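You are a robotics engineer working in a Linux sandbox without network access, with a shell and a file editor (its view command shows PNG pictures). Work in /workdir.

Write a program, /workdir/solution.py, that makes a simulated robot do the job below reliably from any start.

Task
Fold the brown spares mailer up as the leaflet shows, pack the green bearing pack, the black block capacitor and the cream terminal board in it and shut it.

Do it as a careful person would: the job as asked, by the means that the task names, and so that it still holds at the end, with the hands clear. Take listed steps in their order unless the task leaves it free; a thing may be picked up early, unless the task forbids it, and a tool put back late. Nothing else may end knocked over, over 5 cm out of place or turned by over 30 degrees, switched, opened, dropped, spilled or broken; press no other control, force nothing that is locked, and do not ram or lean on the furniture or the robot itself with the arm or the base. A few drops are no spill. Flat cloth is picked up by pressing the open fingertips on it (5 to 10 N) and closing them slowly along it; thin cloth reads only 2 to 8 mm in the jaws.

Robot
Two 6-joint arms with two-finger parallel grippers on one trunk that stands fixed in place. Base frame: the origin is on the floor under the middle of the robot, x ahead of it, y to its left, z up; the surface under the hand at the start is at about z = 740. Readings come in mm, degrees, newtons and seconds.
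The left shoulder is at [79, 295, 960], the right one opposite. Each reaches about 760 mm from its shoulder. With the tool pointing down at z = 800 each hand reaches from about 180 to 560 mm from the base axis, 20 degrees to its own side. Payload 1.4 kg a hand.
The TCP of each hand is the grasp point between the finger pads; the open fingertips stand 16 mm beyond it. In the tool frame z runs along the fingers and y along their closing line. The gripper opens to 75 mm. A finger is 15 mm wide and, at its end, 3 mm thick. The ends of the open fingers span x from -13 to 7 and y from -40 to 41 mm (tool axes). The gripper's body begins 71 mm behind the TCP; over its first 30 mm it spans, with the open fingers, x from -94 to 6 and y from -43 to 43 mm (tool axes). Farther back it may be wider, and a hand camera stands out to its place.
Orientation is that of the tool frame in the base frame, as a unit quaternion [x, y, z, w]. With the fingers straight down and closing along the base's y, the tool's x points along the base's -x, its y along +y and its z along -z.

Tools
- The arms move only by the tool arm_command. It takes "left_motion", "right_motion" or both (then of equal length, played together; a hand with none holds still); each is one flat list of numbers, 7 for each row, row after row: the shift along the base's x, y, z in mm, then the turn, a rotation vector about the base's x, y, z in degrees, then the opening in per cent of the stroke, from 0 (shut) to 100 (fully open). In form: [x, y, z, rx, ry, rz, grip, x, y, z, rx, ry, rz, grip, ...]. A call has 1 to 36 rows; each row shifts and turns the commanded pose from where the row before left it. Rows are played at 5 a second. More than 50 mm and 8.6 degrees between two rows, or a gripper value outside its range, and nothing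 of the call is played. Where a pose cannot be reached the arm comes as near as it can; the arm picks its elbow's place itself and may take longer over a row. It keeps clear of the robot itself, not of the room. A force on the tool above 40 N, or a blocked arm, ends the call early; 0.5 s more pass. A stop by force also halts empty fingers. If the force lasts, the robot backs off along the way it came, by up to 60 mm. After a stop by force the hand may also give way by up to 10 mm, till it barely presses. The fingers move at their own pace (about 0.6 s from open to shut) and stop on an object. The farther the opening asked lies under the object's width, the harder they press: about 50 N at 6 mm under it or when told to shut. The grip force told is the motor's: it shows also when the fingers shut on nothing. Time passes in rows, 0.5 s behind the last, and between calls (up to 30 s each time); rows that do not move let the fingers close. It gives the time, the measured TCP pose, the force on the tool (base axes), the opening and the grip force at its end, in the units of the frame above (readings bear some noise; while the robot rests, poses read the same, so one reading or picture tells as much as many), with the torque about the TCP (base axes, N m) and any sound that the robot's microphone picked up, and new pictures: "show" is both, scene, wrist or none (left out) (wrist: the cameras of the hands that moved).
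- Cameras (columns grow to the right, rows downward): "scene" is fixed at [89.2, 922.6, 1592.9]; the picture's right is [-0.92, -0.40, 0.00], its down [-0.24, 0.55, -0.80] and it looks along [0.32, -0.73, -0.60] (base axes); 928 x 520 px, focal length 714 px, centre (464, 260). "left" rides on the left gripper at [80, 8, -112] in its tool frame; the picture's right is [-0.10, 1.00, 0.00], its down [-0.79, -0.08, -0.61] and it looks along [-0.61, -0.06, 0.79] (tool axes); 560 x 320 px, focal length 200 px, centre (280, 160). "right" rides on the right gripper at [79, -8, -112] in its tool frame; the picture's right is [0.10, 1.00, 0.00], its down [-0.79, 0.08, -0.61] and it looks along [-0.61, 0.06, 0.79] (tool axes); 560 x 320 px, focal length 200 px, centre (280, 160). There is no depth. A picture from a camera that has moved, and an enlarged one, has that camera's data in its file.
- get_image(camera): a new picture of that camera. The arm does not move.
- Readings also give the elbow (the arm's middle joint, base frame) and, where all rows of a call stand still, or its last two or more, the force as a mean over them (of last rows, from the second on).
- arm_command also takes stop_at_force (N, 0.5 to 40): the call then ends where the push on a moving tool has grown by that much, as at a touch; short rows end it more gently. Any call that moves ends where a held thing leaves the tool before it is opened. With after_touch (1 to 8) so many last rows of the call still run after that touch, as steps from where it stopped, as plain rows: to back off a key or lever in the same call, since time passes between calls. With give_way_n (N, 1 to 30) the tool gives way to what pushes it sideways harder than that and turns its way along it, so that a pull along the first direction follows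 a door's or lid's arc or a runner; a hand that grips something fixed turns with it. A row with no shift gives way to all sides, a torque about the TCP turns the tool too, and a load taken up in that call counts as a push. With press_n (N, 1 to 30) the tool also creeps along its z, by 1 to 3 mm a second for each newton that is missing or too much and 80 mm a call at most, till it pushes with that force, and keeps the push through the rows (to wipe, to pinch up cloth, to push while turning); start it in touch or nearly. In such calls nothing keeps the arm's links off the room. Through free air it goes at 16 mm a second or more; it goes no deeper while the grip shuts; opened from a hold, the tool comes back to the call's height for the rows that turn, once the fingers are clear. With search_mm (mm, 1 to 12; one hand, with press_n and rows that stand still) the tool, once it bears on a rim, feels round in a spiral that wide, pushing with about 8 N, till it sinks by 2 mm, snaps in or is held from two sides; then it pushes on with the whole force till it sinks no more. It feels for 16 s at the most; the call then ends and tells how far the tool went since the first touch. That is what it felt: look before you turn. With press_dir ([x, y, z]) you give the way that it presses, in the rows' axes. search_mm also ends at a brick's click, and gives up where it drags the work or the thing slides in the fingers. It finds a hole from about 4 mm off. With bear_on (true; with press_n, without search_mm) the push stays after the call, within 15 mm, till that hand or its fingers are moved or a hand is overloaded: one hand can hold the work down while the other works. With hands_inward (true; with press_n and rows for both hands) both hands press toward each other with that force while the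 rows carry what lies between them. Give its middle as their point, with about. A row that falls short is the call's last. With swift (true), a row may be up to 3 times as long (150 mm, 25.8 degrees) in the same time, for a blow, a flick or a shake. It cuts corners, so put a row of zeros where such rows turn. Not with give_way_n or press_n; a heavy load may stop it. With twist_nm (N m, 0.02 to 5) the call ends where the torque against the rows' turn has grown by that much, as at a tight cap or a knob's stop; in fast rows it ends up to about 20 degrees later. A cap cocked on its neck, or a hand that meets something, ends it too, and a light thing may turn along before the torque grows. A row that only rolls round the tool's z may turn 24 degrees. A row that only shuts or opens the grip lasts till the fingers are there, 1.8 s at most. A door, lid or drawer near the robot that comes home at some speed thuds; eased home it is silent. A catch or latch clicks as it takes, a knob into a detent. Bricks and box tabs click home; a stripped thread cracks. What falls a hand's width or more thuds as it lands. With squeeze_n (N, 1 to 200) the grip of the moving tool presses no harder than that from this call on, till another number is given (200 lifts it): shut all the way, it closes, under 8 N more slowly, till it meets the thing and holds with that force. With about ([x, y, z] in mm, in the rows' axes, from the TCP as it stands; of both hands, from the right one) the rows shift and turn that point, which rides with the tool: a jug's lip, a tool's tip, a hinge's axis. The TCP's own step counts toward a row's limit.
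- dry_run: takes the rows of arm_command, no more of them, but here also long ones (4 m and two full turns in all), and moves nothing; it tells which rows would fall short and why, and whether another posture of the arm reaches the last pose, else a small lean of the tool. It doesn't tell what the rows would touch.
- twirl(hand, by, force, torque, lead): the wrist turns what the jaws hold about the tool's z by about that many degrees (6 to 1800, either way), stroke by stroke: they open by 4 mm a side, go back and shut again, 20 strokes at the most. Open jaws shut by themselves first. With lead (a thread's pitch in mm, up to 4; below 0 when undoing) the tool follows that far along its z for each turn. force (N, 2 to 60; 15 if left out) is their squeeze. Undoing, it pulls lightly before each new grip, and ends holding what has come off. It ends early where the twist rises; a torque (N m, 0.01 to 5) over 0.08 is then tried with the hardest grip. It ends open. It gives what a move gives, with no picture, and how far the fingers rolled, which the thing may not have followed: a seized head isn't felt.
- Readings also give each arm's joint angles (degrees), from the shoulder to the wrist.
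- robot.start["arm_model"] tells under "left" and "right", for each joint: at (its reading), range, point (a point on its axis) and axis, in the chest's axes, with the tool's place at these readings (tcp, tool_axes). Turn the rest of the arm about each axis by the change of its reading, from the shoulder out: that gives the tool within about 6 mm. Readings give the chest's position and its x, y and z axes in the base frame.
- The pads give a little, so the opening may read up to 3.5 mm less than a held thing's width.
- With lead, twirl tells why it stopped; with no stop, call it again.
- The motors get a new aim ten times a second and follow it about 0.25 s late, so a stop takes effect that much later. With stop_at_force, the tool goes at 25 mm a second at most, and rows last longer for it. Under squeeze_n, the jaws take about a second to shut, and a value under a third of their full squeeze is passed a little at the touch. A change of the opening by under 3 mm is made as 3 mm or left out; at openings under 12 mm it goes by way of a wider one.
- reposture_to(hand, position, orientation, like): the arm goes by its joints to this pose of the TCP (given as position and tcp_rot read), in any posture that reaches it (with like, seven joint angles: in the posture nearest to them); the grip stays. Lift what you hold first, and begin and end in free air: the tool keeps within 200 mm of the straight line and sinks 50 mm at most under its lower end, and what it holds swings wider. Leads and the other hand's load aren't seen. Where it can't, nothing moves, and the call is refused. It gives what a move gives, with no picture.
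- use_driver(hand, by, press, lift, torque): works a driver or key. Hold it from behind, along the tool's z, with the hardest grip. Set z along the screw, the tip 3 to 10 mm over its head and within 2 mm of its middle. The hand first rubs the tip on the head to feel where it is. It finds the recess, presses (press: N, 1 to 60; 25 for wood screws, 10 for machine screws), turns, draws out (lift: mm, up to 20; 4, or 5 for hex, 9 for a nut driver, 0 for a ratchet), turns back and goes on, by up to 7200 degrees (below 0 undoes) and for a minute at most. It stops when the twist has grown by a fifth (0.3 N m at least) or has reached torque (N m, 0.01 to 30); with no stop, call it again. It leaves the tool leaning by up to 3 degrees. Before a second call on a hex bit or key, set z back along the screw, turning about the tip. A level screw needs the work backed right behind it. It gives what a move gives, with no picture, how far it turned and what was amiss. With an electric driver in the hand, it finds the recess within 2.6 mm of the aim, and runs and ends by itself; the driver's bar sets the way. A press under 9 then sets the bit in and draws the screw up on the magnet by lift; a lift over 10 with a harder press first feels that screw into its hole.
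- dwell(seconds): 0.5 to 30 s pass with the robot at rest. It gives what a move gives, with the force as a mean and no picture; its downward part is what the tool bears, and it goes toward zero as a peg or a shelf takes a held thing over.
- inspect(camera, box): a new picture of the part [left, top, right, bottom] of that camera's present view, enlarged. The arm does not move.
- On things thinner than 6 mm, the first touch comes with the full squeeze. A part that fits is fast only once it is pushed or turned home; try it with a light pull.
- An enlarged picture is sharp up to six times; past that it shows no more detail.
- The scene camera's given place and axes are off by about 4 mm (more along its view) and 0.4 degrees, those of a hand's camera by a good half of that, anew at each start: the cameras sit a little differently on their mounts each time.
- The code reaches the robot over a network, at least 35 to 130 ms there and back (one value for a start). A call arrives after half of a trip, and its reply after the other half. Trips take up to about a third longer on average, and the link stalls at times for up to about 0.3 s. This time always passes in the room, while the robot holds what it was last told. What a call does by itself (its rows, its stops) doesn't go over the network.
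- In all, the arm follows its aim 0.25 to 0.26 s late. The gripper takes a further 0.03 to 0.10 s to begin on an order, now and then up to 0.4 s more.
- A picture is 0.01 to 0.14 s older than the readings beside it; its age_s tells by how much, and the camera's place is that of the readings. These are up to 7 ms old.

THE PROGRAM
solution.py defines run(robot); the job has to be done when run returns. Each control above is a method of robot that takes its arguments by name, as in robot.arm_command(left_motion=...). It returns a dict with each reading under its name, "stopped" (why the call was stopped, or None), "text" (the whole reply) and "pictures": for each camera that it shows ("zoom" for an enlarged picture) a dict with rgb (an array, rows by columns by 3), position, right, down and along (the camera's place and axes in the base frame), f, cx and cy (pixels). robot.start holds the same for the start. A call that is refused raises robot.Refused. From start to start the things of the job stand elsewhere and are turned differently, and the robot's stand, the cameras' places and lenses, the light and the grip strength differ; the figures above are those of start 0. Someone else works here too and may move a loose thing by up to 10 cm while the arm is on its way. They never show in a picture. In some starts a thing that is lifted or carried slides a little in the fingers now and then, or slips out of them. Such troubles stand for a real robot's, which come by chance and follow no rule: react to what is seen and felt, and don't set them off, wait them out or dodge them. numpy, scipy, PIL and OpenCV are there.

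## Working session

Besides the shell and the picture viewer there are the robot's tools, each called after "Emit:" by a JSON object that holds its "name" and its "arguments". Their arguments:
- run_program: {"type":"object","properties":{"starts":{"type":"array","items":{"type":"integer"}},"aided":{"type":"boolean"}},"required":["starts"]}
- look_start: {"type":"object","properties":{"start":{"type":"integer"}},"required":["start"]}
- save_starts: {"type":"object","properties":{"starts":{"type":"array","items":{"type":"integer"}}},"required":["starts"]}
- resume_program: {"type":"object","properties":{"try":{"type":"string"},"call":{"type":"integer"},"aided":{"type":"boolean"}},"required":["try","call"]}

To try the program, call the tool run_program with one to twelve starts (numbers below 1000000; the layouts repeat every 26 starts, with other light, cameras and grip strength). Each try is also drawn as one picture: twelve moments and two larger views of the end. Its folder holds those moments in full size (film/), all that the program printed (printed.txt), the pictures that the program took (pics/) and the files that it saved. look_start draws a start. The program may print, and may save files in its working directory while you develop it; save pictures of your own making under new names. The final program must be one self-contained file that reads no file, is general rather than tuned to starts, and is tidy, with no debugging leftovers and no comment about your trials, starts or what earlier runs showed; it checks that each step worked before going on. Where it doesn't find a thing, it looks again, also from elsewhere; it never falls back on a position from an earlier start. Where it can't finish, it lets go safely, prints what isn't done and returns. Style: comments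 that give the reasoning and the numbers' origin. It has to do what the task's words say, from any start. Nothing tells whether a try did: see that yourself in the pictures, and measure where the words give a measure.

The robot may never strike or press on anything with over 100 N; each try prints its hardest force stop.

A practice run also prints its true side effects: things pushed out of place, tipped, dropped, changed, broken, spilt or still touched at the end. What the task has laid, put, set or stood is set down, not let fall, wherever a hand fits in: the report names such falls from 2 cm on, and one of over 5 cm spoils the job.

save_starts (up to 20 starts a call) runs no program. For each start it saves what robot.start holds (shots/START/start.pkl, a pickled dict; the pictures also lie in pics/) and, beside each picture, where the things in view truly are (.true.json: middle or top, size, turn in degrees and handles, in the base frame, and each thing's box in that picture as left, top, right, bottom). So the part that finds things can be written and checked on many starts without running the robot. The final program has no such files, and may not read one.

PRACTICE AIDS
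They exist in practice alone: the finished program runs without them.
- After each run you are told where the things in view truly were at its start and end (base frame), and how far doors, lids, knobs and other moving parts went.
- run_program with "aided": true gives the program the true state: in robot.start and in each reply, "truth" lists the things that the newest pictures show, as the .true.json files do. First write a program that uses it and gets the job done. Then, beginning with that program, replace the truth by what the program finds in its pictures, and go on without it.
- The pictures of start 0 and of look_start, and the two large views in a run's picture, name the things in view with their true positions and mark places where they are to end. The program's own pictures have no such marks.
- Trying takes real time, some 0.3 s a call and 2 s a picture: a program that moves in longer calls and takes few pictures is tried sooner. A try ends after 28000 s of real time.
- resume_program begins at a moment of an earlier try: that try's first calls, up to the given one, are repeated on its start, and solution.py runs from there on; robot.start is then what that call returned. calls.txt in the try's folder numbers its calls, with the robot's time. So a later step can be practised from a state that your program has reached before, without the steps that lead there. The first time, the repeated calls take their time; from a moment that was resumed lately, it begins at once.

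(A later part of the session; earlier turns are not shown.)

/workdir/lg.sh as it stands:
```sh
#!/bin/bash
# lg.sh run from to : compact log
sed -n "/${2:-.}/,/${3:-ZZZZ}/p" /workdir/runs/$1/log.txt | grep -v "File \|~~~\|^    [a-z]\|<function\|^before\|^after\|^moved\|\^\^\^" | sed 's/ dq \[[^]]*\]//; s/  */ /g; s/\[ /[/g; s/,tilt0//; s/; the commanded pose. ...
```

View /workdir/tmp/m.png

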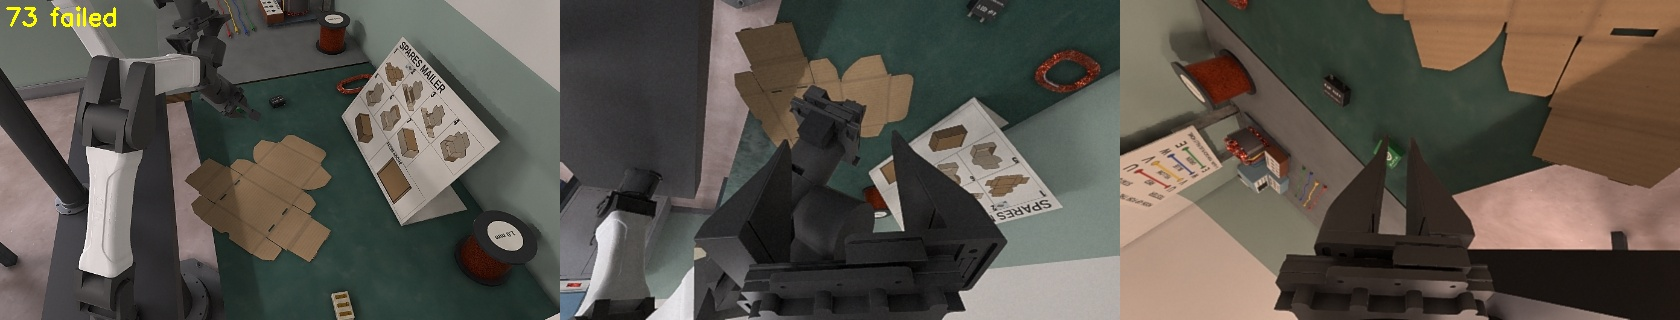

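```bash
cd /workdir; for s in 5 0 22 11; do echo "=== $s"; ./lg.sh 056_start$s 'CHECKPOINT wings' | cut -c1-190 | grep -v "CHECKPOINT\|done, cpu\|^ green\|^ black\|^ cream\|^$" | head -20; done
```

```text
=== 5
[tuck pinched] c351 t749 box(421,-1,-88) lid-11 tuck32
[tuck folded] c353 t752 box(423,-2,-86) lid-15 tuck94
[look tuck] c358 t764 box(423,-2,-86) tuck54  share 0.82 (425,-2,-86) tuck50 lid-12 | d(2.0,-0.6,0.1) FW+3 lid+3 tuck-4 RFE-7 RBE-7 RIW-3 RLW+3 LFE-7 LBE-7 LIW-3
[31 113] c372 t781 box(423,-2,-86) BW91 lid24 tuck121  r tip [3.2 1.7 122.7] miss [-0. -10.8 0. ] F [0.5 0.5 -1.9] gap 49.8
[53] c379 t786 box(423,-2,-86) lid43  r tip [2. -15. 95.8] miss [1.9 -17.9 -15.5] F [-1.2 -0. -5.7] gap 50.5
[65] c384 t790 box(423,-2,-86) lid55  r tip [1.9 -21.8 81.9] miss [2.8 -16.8 -18.4] F [-0.8 -0.2 -4.9] gap 50.5
[shut] c386 t792 box(422,-3,-86) lid44 tuck114  r tip [-1.4 -10.2 75.6] miss [6.2 -49. -27.9] F [-2.5 -3.3 -13.3] gap 71.4
[look lid tuck] c391 t805 box(382,-12,-86) lid26 tuck72
[look lid tuck] c394 t805 box(382,-12,-86)   share 0.86 (384,-12,-85) lid28 tuck73 | d(1.4,0.0,0.6) FW+4 RFE-8 RBE-7 RIW-3 LFE-7 LBE-7 LIW-3
RETRY ['lid']
[31 113] c407 t828 box(382,-12,-86) lid33 tuck117  r tip [4.2 0.9 123.9] miss [-0.9 -2. 2.5] F [0.5 1.4 -1.4] gap 49.8
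[53] c413 t832 box(382,-12,-86) lid55 tuck114  r tip [4.5 -20.1 93.3] miss [-0.7 12.9 5.5] F [0.5 1.8 -1.6] gap 49.8
[65] c416 t834 box(382,-12,-86) lid64  r tip [5.7 -24.3 78.3] miss [-2.4 12. 5.4] F [-0.4 3.5 -3.5] gap 49.8
[shut] c418 t837 box(382,-12,-86) lid91 tuck88  r tip [6.1 -28. 61.1] miss [-2.8 -5. 6.3] F [0.2 -1.3 -5.8] gap 71.8
[look lid tuck] c423 t850 box(382,-12,-86)   share 0.87 (383,-12,-86) lid92 tuck84 | d(1.2,-0.8,0.5) tuck-4 RFE-8 RBE-7 RIW-3 LFE-7 LBE-7 LIW-3
=== 0
[tuck pinched] c420 t870 box(409,2,-85) tuck32
[tuck folded] c422 t873 box(409,1,-84) lid-19 tuck98  l tip [13.4 76.8 165.3] miss [1.6 -0.6 2.2] F [0.9 -1.7 -2.9] gap 2.1
[look tuck] c427 t885 box(408,0,-83) tuck57  share 0.80 (409,0,-83) tuck53 lid-10 | d(1.7,0.1,-0.5) FW+3 lid+9 tuck-3 RFE-7 RBE-8 RWT-4 RIW-5 LFE-7 LIW-4
[31 113] c441 t902 box(408,0,-83) BW91 lid18 tuck118  r tip [3.9 6.6 123.1] miss [-0.4 -21.2 -1.3] F [0.1 -0.7 -2. ] gap 50.4
[53] c448 t908 box(401,-1,-83) lid37 tuck123
[65] c453 t912 box(399,-1,-83) lid48  r tip [3.4 -21.3 84.5] miss [4.6 -17.8 -21. ] F [-0.6 -0. -4.9] gap 50.6
[shut] c455 t914 box(399,-1,-83) lid32 tuck102  r tip [2.5 -12.2 79.5] miss [5.8 -47.5 -31.8] F [-3.4 -1.6 -16.8] gap 72.7
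[look lid tuck] c460 t928 box(359,-14,-83) lid20 tuck72
[look lid tuck] c463 t928 box(359,-14,-83)   share 0.88 (359,-14,-83) lid21 tuck75 | d(0.4,0.2,-0.2) FW+5 tuck+3 RFE-7 RBE-8 RWT-4 RIW-5 LFE-7 LIW-5
RETRY ['lid']
[31 113] c477 t951 box(359,-14,-83) lid26 tuck116  r tip [4. 2.6 126.4] miss [-0.9 -6.6 -0.2] F [-0.3 1.8 -4.4] gap 50.1
[53] c483 t956 box(359,-14,-83) lid50  r tip [3.7 -19.8 95.7] miss [-0.3 0.5 -2.9] F [-0.5 2. -4.5] gap 50.2
[65] c487 t958 box(359,-14,-83) lid66 tuck112  r tip [4.3 -27.9 75.7] miss [-0.6 6.5 1.9] F [-0.6 3.2 -4.9] gap 50.1
[shut] c489 t961 box(357,-14,-83) lid91 tuck88  r tip [7. -28.5 59.7] miss [-3.7 -11.3 3.3] F [-0.5 -1.9 -6.6] gap 70.1
[look lid tuck] c494 t974 box(357,-14,-83)   share 0.84 (357,-15,-84) lid91 tuck85 | d(0.6,-1.4,-0.6) FW+6 tuck-3 RFE-7 RBE-8 RWT-4 RIW-5 LFE-7 LIW-5
=== 22
[tuck pinched] c366 t774 box(421,-2,-85) lid-9 tuck38
[tuck folded] c368 t777 box(420,-2,-85) lid-15 tuck94  l tip [14.3 74.8 166.2] miss [0.8 1.4 1.2] F [-0.2 1.2 -3.4] gap 2.0
[look tuck] c373 t789 box(419,-2,-85) tuck54  share 0.86 (421,-3,-84) tuck50 lid-10 | d(2.2,-0.6,0.5) lid+5 tuck-4 RFE-8 RBE-7 LBE-10 LIW-6
[31 113] c387 t807 box(419,-2,-85) BW91 lid14 tuck116  r tip [3. 9.9 124.4] miss [0.9 -24.6 -6.3] F [-0.4 -0.6 -3.6] gap 50.2
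[53] c394 t813 box(412,-3,-85) lid30
[65] c399 t817 box(412,-3,-85) lid43 tuck118  r tip [2.3 -18.2 85.3] miss [7.4 -21.1 -22.1] F [-0.4 -0.9 -5.2] gap 50.4
[shut] c401 t820 box(412,-3,-85) lid29 RIW98 tuck91  r tip [-0.3 -12.6 78.4] miss [10.6 -47.2 -30.7] F [-2.9 -1.9 -16.1] gap 72.4
 !! 403 stopped in row 9 (right hand): the held thing left the tool
[look lid tuck] c409 t836 box(371,-14,-86) lid19 tuck68
[look lid tuck] c412 t836 box(371,-14,-86)   share 0.91 (372,-13,-86) lid22 tuck66 | d(1.2,1.2,0.4) FW+4 lid+3 RFE-7 RBE-7 LBE-11 LIW-5
RETRY ['lid']
[31 113] c423 t856 box(371,-14,-86) lid26 tuck116  r tip [3.8 1.6 125.2] miss [-0.7 -6.7 0.8] F [-0. 1.4 -3.3] gap 49.8
[53] c428 t860 box(371,-14,-86) lid48 tuck118  r tip [3. -18.8 95.3] miss [0.4 -2.9 -2.7] F [-0.1 0.9 -2.9] gap 50.0
[65] c432 t863 box(371,-14,-86) lid65 tuck115  r tip [3.2 -27. 74. ] miss [0.4 1.8 1.4] F [-0.9 2.9 -6.2] gap 50.2
[shut] c434 t866 box(371,-14,-86) lid78 tuck99  r tip [4.7 -35.5 68.7] miss [-1.3 -8.2 -5.9] F [-1.6 -0.4 -11.9] gap 72.2
[look lid tuck] c439 t879 box(371,-14,-86)   share 0.80 (372,-13,-86) lid91 tuck102 | d(1.0,1.1,0.4) lid+13 tuck+3 RFE-8 RBE-7 LBE-10 LOW+3 LIW-5
=== 11
[tuck pinched] c366 t754 box(428,-12,-87) lid-19 tuck34
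[tuck folded] c368 t756 box(427,-12,-88) lid-16 tuck94  l tip [14.8 76.1 164.3] miss [0.2 0. 3.2] F [1.1 -2.4 -1.9] gap 2.0
[look tuck] c373 t768 box(427,-12,-87) tuck54  share 0.91 (429,-11,-87) tuck51 lid-16 | d(1.9,0.5,-0.4) tuck-3 RFE-9 RBE-6 RIW-5 LFE+3 LBE-7 LWT+5
[31 113] c387 t786 box(427,-12,-87) BW91 lid16 tuck118  r tip [2.5 9.6 123.6] miss [0.9 -17.8 0.1] F [0.7 -0.8 -0.9] gap 50.2
[53] c394 t792 box(418,-14,-88) lid36 tuck123
[65] c399 t795 box(417,-14,-88) lid48  r tip [1.5 -21.8 80.8] miss [3.4 -16.7 -17.3] F [-0.9 -0.2 -5.6] gap 50.5
[shut] c401 t798 box(417,-14,-88) lid33 tuck105  r tip [-0.8 -13.8 76. ] miss [5.9 -45.3 -28.3] F [-3.9 -1.6 -17.3] gap 72.2
 !! 403 stopped in row 9 (right hand): the held thing left the tool
[look lid tuck] c409 t814 box(382,-21,-88) lid23 tuck73
[look lid tuck] c412 t814 box(382,-21,-88)   share 0.80 (382,-19,-89) lid24 tuck95 | d(0.6,1.4,-0.7) tuck+22 RFE-9 RBE-6 RIW-5 LFE+3 LBE-7 LWT+5
RETRY ['lid']
[53 116] c423 t834 box(382,-21,-88) lid38 tuck125  r tip [-3.4 -4.8 97.2] miss [6.9 -25.5 -18.2] F [-0.3 -0.8 -2.3] gap 50.2
 !! 425 stopped in row 2 (right hand): the held thing left the tool
 !! 427 stopped in row 1 (right hand): the held thing left the tool
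[31 113] c431 t843 box(369,-33,-89) lid14 tuck117
[53] c438 t848 box(367,-33,-90) lid37 tuck125  r tip [7.2 -18.1 93.2] miss [-3.3 -14.8 -6.1] F [-0.4 -2.6 -1.3] gap 50.2
[65] c442 t852 box(367,-32,-90) lid50  r tip [6.3 -24.2 78.7] miss [-2.4 -14.2 -10.4] F [-0.6 -2.3 -2.7] gap 50.5
[shut] c444 t854 box(367,-32,-90) lid33 tuck108  r tip [1.9 -15.5 76.5] miss [2. -43.5 -24.8] F [-4.9 -2.1 -18.3] gap 70.8
 !! 446 heard: thud, thud, thud
[look lid tuck] c451 t869 box(538,-80,-99,tilt96) 
```

```bash
cd /workdir; ls; wc -l src/*.py
```

```text
__pycache__
b.sh
exp
lg.sh
m.py
mk.sh
mock
pics
runs
shots
solution.py
src
start0
t
tmp
zm.py
    81 src/a_base.py
   352 src/b_arm.py
   122 src/c_mailer.py
   396 src/d_sight.py
   102 src/dev.py
   197 src/f_watch.py
   282 src/g_parts.py
   130 src/h_place.py
   547 src/m_job.py
  2209 total
```

```bash
cd /workdir; cat src/a_base.py src/b_arm.py
```

```text
"""Fold the spares mailer as its leaflet shows, pack the three parts and shut it.

Units are mm, degrees and newtons. The mailer's own frame has its origin on the table under the
middle of the base panel, x to the right, y toward the lid and z up.
"""
import copy
import re
from contextlib import suppress
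from itertools import product

import cv2
import numpy as np
from scipy.optimize import least_squares, lsq_linear
from scipy.spatial.transform import Rotation

X, Y, Z = np.eye(3)
TABLE = 740.0
CARD = 3.0

# Hues as (log red/green, log green/blue), less the table's, which takes out a camera's colour cast,
# and how far pixels of that hue scatter about it.
BARE = (0.02, 0), (0.22, 0.11)
BROWN = (0.51, 0.17), (0.2, 0.17)
GREEN = (-0.3, 0.3), (0.4, 0.2)
PALE_GREEN = (0, 0.14), (0.22, 0.1)
GREY = (0.32, -0.08), (0.2, 0.11)
CREAM = (0.35, 0.05), (0.16, 0.1)
BRASS = (0.55, 0.65), (0.25, 0.45)


class Stuck(Exception):
    """A step can't be completed."""


def unit(v):
    return np.asarray(v, float) / np.linalg.norm(v)


def cos(angle):
    return np.cos(np.radians(angle))


def sin(angle):
    return np.sin(np.radians(angle))


def wrap(angle, period=360):
    return (angle + period / 2) % period - period / 2


def heading(angle):
    """A way in the table's plane as a complex number, as places in that plane often are here."""
    return np.exp(1j * np.radians(angle))


def turn(axis, angle):
    """Matrix of a turn about a unit axis."""
    x, y, z = axis
    cross = np.array([[0, -z, y], [z, 0, -x], [-y, x, 0]])
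    return np.eye(3) + sin(angle) * cross + (1 - cos(angle)) * cross @ cross


def rotvec(matrix):
    return Rotation.from_matrix(matrix).as_rotvec(degrees=True)


def spin(vector):
    return Rotation.from_rotvec(vector, degrees=True).as_matrix()


def attitude(along, camera):
    """Tool axes with the fingers pointing `along` and the camera's side (the fingers' straight
    edge, tool x) as near to `camera` as that allows."""
    z = unit(along)
    y = unit(np.cross(z, camera))
    return np.column_stack([np.cross(y, z), y, z])


def camera_axes(picture):
    given = np.column_stack([picture["right"], picture["down"], picture["along"]])
    return Rotation.from_matrix(given).as_matrix()

# ------------------------------------------------------------------------------------- the arms

JOINTS = [0, 1, 3, 4, 5, 6]     # the readings list a seventh joint, which is fixed
TIP = np.array([0, 0, 16.0])    # the fingertips' middle, from the TCP
OPEN = 75.0
# Each joint is a spring toward its aim, in N m per radian, and lags by its friction, in degrees
# when it moves down or up its range. Both were identified from aims against readings.
STIFFNESS = np.array([80, 80, 80, 10, 10, 10.0])
FRICTION = np.array([[-0.45, -1.65, -0.75, -1.1, -0.8, -0.8], [0.45, 1.15, 0.85, 0.8, 0.8, 0.8]])
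# What the motors' readings don't show, identified with the hand cameras: a link trails its motor by
# the gear's play, and sags by so many degrees for each 100 mm of lever that the hand's weight has.
PLAY = np.array([0.15, 0.05, 0.04, 0.09, 0.08, 0.07])
SAG = np.array([0, 0.12, 0.13, 0.39, 0.70, 0.27])
HAND_MIDDLE = np.array([-35, 0, -95.0])
# A finger's outline in the tool's axes, from its tip: its back edge (its straight edge is at x = 5),
# its thickness and z. Measured on pictures, like the gripper's body and the camera's cube.
FINGER = [(-8, 2.5, 0), (-33, 7, -31), (-61, 18, -59), (-95, 23, -69), (-95, 23, -80)]
BODY = np.array([(x, y, z) for x in (-97, 4) for y in (-43, 43) for z in (-117, -87)])
CAMERA = np.array([(x, y, z) for x in (70, 96) for y in (-20, 20) for z in (-147, -121)])
WRIST = np.array([(x, y, z) for x in (-75, -15) for y in (-30, 30) for z in range(-260, -116, 24)])
STAND = (180, 880)      # the front and the top of the plate that carries the arms, with 10 mm to spare


def fingers(gap, margin=0):
    return [np.array([(x, side * y, z + margin) for back, thick, z in FINGER for x in (back - margin, 5 + margin)
                      for y in (gap / 2 - margin, gap / 2 + thick + margin)]) for side in (-1, 1)]


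class OutOfReach(Stuck):
    pass


class Stopped(Stuck):
    pass


def lowest(axes):
    """How far the lowest corner of the shut fingertips lies below their middle."""
    return -min(axes[2] @ [x, y, 0] for x in (-8, 5) for y in (-2.5, 2.5))


class Arm:
    """One arm: its kinematics, its calibration and the rows that it has yet to play.

    All poses are those of the fingertips' middle. The joints are soft, so a pose is turned into
    joint angles, the lag of friction and the give under a wanted push are added to these, and the
    pose that this gives is what the robot is told.
    """

    def __init__(self, start, name):
        self.name = name
        self.side = 1 if name == "right" else -1
        model = start["arm_model"][name]
        chest = np.array([0, 0, round(start["chest position"][2], -1)])
        self.at = np.array(model["at"])[JOINTS]
        self.low, self.high = np.array(model["range"])[JOINTS].T + [[1], [-1]]
        self.points = np.array(model["point"])[JOINTS] + chest
        self.axes = np.array([unit(model["axis"][j]) for j in JOINTS])
        self.tcp = np.array(model["tcp"]) + chest
        self.tool = Rotation.from_matrix(np.array(model["tool_axes"]).T).as_matrix()
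        self.offset = np.zeros(6)       # true joint angles less their readings
        self.shift = np.zeros(3)        # true place of the arm's foot less the model's
        self.tilt = np.zeros(2)         # true turn of the foot about x and y
        self.mount = np.zeros(6)        # true place and turn of the camera, in its own axes
        self.friction = FRICTION.copy()
        self.gap, self.heading = OPEN, np.zeros(6)
        self.source = None      # the pose in which it took up the part that it holds
        self.read(start)
        self.restart()
        (p, axes, _), picture = self.chain(self.told, TIP), start["pictures"][name]
        self.lens = axes.T @ (picture["position"] - p), axes.T @ camera_axes(picture)

    def restart(self):
        """Take the measured posture as the commanded one."""
        self.sent, self.heading = self.told, np.zeros(6)
        self.cancel()

    def cancel(self):
        """Drop the queued rows."""
        self.aim, self.wanted, self.push, self.rows = self.sent, self.q, np.zeros(6), []

    def read(self, reply):
        """Joint angles are told to 0.1 degree; the TCP's position (0.1 mm) sharpens them."""
        q = np.array(reply[self.name + "_joint angles"])[JOINTS]
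        p, _, jacobian = self.chain(q)
        system = np.vstack([np.eye(6) / 0.04, np.radians(jacobian[:3]) / 0.1])
        miss = np.r_[np.zeros(6), (reply[self.name + "_position"] - p) / 0.1]
        self.told = q + np.linalg.lstsq(system, miss, rcond=None)[0]
        self.q = self.told - PLAY * self.heading
        self.opening = reply[self.name + "_finger_gap"]

    def chain(self, q, point=np.zeros(3)):
        """Position, axes and Jacobian of a point of the tool in the robot's own model."""
        axes, origin = np.eye(3), np.zeros(3)
        pivots, lines = [], []
        for pivot, axis, angle in zip(self.points, self.axes, q - self.at):
            pivots.append(axes @ pivot + origin)
            lines.append(axes @ axis)
            axes = axes @ turn(axis, angle)
            origin = pivots[-1] - axes @ pivot
        p = axes @ (self.tcp + self.tool @ point) + origin
        lines = np.array(lines)
        return p, axes @ self.tool, np.vstack([np.cross(lines, p - pivots).T, lines.T])

    def true_chain(self, q):
        """The fingertips' position, axes and Jacobian with all the arm's errors allowed for."""
        lever = -self.chain(q, HAND_MIDDLE)[2][2]
        p, axes, jacobian = self.chain(q + self.offset + SAG * lever / 100, TIP)
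        foot, tilt = self.points[0], turn(X, self.tilt[0]) @ turn(Y, self.tilt[1])
        return foot + self.shift + tilt @ (p - foot), tilt @ axes, jacobian

    def pose(self, q=None):
        """Where the fingertips truly are in this posture (the present one if none)."""
        return self.true_chain(self.q if q is None else q)[:2]

    def camera(self, q=None):
        """The true place and axes of this hand's camera."""
        (p, axes), (place, lens) = self.pose(q), self.lens
        return p + axes @ (place + lens @ self.mount[:3]), axes @ lens @ spin(self.mount[3:])

    def hand(self):
        """The fingers and the gripper's body as they stand now, each by its corners."""
        p, axes = self.pose()
        return [p + solid @ axes.T for solid in (*fingers(self.opening, 1.5), BODY, WRIST)]

    def solve(self, p, axes, q=None, spare=2, lax=12):
        """The posture in which the fingertips truly have this pose, or None. Every joint keeps some
        degrees to spare for friction and pushing; to that end the hand may lean by `lax` degrees."""
        if q is None:
            out = p - self.points[0]
            q = np.array([np.degrees(np.arctan2(out[1], out[0])), 30, 90, 45, 90, 0.0])
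        low, high, weight = self.low + spare, self.high - spare, np.repeat([1, 25], 3)
        low[2] = 26 + spare     # the elbow is straight at 14 degrees, and can't be steered near there
        for count in range(30):
            here, now, jacobian = self.true_chain(q)
            miss = np.r_[p - here, np.radians(rotvec(axes @ now.T))]
            system = np.vstack([jacobian * weight[:, None], (1 + count / 2) * np.eye(6)]) * np.pi / 180
            bounds = np.clip([low - q, high - q], [[-25], [-24]], [[24], [25]])
            step = lsq_linear(system, np.r_[weight * miss, np.zeros(6)], bounds, "bvls").x
            if np.abs(step).max() < 0.02:
                break
            q = q + step
        self.worst = max(getattr(self, 'worst', 0), np.degrees(np.linalg.norm(miss[3:])) * (lax > 1))  #d
        return q if np.linalg.norm(miss[:3]) < 1 and np.degrees(np.linalg.norm(miss[3:])) < lax else None

    def reaches(self, p, axes, spare=4):
        """Whether the hand takes just this pose with ease, and is clear of the robot's stand in it."""
        hand = p + np.vstack([BODY, CAMERA, WRIST]) @ axes.T
        if (hand[:, [0, 2]] < STAND).all(1).any():
            return False
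        return self.solve(p, axes, spare=spare, lax=0.5) is not None

    def give(self, q, push):
        """How far the aim must lead the joints for a force and moment (N mm) at the fingertips."""
        jacobian = self.chain(q + self.offset, TIP)[2]
        return np.degrees(jacobian.T @ push / 1000 / STIFFNESS)

    def firmest(self):
        """The hardest push down in the posture last queued. Where the joints trail their aims by
        13 degrees in all, the robot stops the arm as blocked; a quarter less is safe."""
        return 9.8 / np.linalg.norm(self.give(self.wanted, np.r_[Z, 0, 0, 0]))

    def digs(self, p, axes, way):
        """How much the arm's give lowers fingertips that are dragged this way along the table, for
        each mm that the same force would press them down. Near 1 they jam."""
        q = self.solve(p, axes)
        down = self.chain(q + self.offset, TIP)[2][2]
        return (down @ self.give(q, np.r_[way, 0, 0, 0])) / (down @ self.give(q, np.r_[Z, 0, 0, 0]))

    def step(self, q, push):
        """Queue one posture; a joint that moves is led by its friction."""
        change = q - self.wanted
        moves = np.abs(change) > np.where(np.sign(change) == self.heading, 0, 0.15)
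        self.heading = np.where(moves, np.sign(change), self.heading)
        self.wanted = np.where(moves, q, self.wanted)
        lag = np.where(self.heading > 0, self.friction[1], self.friction[0]) * (self.heading != 0)
        self.push = push
        self.command(self.wanted + lag + self.give(q, push))

    def split(self, first, last, gap):
        """The rows from one aim to the next, within a row's limits of 50 mm and 8.6 degrees."""
        (p0, axes0, _), (p1, axes1, _) = self.chain(first), self.chain(last)
        size = max(np.linalg.norm(p1 - p0) / 46, np.linalg.norm(rotvec(axes1 @ axes0.T)) / 8)
        return [(between, gap) for between in np.linspace(first, last, int(size) + 2)[1:]]

    def command(self, aim):
        aim = np.clip(aim, self.low, self.high)
        self.rows += self.split(self.aim, aim, self.gap)
        self.aim = aim

    def motion(self, count):
        """The next rows in the robot's form: shifts and turns from the last commanded pose."""
        flat = []
        for aim, gap in self.wait(count - len(self.rows)).rows[:count]:
            (p0, axes0, _), (p1, axes1, _) = self.chain(self.sent), self.chain(aim)
            flat += [*(p1 - p0), *rotvec(axes1 @ axes0.T), np.clip(gap / OPEN, 0, 1) * 100]
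            self.sent = aim
        return [float(v) for v in flat]

    def resume(self):
        """Lead from the measured posture back to the queued rows."""
        self.sent = self.told
        self.rows[:1] = self.split(self.told, *(self.rows or [(self.aim, self.gap)])[0])

    def to(self, p=None, axes=None, gap=None, push=(0, 0, 0), speed=120, by=0):
        """Queue a straight move to a pose (or `by` a shift), ending with that push."""
        p0, axes0 = self.pose(self.wanted)
        p = (p0 if p is None else p) + by
        twist = np.zeros(3) if axes is None else rotvec(axes @ axes0.T)
        push0, push = self.push, np.r_[push, 0, 0, 0][:6]
        self.gap = self.gap if gap is None else gap
        count = 1 + int(max(np.linalg.norm(p - p0) * 5 / speed, np.linalg.norm(twist) / 7,
                            np.linalg.norm((push - push0)[:3]) / 4))
        for part in np.arange(1, count + 1) / count:
            q = self.solve(p0 + (p - p0) * part, spin(twist * part) @ axes0, self.wanted)
            if q is None:
                raise OutOfReach(f"the {self.name} hand can't reach {np.round(p)}")
            self.step(q, push0 + (push - push0) * part)
        return self

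    def swing(self, p, axes, gap=None):
        """Queue a move by the joints, for free air: it never runs into a joint's limit."""
        goal = self.solve(p, axes)
        if goal is None:
            raise OutOfReach(f"the {self.name} hand can't reach {np.round(p)}")
        return self.posture(goal, gap)

    def posture(self, goal, gap=None):
        """Queue a move to these joint angles that doesn't dip on its way."""
        self.gap = self.gap if gap is None else gap
        (p0, axes0), (p, axes) = self.pose(self.wanted), self.pose(np.array(goal))
        count = 1 + int(max(np.linalg.norm(p - p0) / 40, np.linalg.norm(rotvec(axes @ axes0.T)) / 7,
                            np.abs(goal - self.wanted).max() / 9))
        for q, height in zip(np.linspace(self.wanted, goal, count + 1)[1:],
                             np.linspace(p0[2], p[2], count + 1)[1:]):
            here, now = self.pose(q)
            raised = self.solve(np.r_[here[:2], height], now, q) if here[2] < height - 3 else None
            self.step(q if raised is None else raised, np.zeros(6))
        return self

    def back(self, distance, gap=None):
        """Queue a move back along the fingers."""
        return self.to(by=-distance * self.pose(self.wanted)[1][:, 2], gap=gap)

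    def wait(self, rows=1, gap=None):
        self.gap = self.gap if gap is None else gap
        self.rows += [(self.aim, self.gap)] * rows
        return self

    def miss(self):
        return self.pose(self.wanted)[0] - self.pose()[0]

    def learn_friction(self):
        """At the end of a move in free air a joint's lag is its friction."""
        for joint in np.flatnonzero(self.heading):
            way = self.heading[joint]
            lag = way * np.clip(way * (self.aim[joint] - self.q[joint]), 0.1, 2.8)
            self.friction[int(way > 0), joint] += 0.3 * (lag - self.friction[int(way > 0), joint])

    def correct(self):
        """Queue a nudge against what the fingertips miss. The shoulder and elbow stick most, so
        the lighter joints take the larger share; each one that moves is led by its friction."""
        give = self.give(self.wanted, self.push)
        lag = self.aim - self.q - give
        jacobian = np.radians(self.chain(self.q + self.offset, TIP)[2][:3])
        share = np.array([1, 0.25, 0.5, 1, 1, 0.3])
        shared = jacobian * share
        step = 0.5 * (self.wanted - self.q)
        step += share * np.linalg.solve(shared.T @ shared + 0.05 * np.eye(6),
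                                        shared.T @ (self.miss() - jacobian @ step))
        moves = np.abs(step) * np.linalg.norm(jacobian, axis=0) > 0.35
        lead = np.where(step > 0, self.friction[1], self.friction[0])
        loaded = (np.sign(step) == np.sign(lag)) & (np.abs(lag) > 0.8 * np.abs(lead))
        self.heading = np.where(moves, np.sign(step), self.heading)
        self.command(np.where(moves, self.q + step + np.where(loaded, lag, 0.85 * lead) + give,
                              self.aim))


class Rig:
    """Both arms, and the calls that play their queued rows."""

    def __init__(self, robot):
        self.robot = robot
        self.left, self.right = Arm(robot.start, "left"), Arm(robot.start, "right")
        self.arms = (self.left, self.right)
        self.reply = robot.start
        self.clicks = 0
        self.astray = False     # whether a commanded pose may differ from the one that was sent

    def other(self, arm):
        return self.left if arm is self.right else self.right

    def take(self, reply):
        self.reply = reply
        self.clicks += sum(line.count("click") for line in reply["text"].splitlines() if "heard" in line)
        for arm in self.arms:
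            arm.read(reply)
        return reply

    def meet(self):
        """Let the arm with fewer queued rows wait for the other."""
        count = max(len(arm.rows) for arm in self.arms)
        for arm in self.arms:
            arm.wait(count - len(arm.rows))

    def play(self, **options):
        """Play the queued rows of both arms together, 36 to a call.

        Card that slides between the open jaws counts as a held thing lost. Such a stop drops
        the commanded poses of both arms, so they are taken up again and the rest is played.
        """
        while busy := [arm for arm in self.arms if arm.rows]:
            count = min(36, max(len(arm.rows) for arm in busy))
            motions = {arm.name + "_motion": arm.motion(count) for arm in busy}
            stop = self.take(self.robot.arm_command(**motions, **options))["stopped"]
            self.astray |= bool(stop)
            if stop and "left the tool" not in stop:
                for arm in self.arms:
                    arm.restart()
                raise Stopped(stop)
            row = re.search(r"row (\d+)", stop or "")
            for arm in self.arms:
                del arm.rows[:int(row[1]) - 1 if row else count]
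                if stop:
                    arm.resume()
            short = re.findall(r"short by ([\d.]+) mm and ([\d.]+) degrees", self.reply["text"])
            if any(float(way) > 2 or float(angle) > 1 for way, angle in short):
                self.astray = True
                raise Stopped("an arm fell short of its pose")

    def regain(self, posture):
        """After a stop, go to a posture by the robot's own planner: that sets the commanded poses anew."""
        for arm in self.arms if self.astray else ():
            p, axes, _ = arm.chain(np.array(posture))
            self.take(self.robot.reposture_to(
                hand=arm.name, position=p.tolist(), orientation=Rotation.from_matrix(axes).as_quat().tolist(),
                like=np.insert(posture, 2, 0).tolist()))
            arm.sent, arm.heading = np.array(posture, float), np.zeros(6)
            arm.cancel()
        self.astray = False

    def settle(self, arm, within=1.5, tries=3):
        """Play the rows and bring this hand, which is in free air, to where it is wanted."""
        self.play()
        arm.learn_friction()
        for _ in range(tries):
            if np.linalg.norm(arm.miss()) < within:
                break
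            arm.correct()
            self.play()
```

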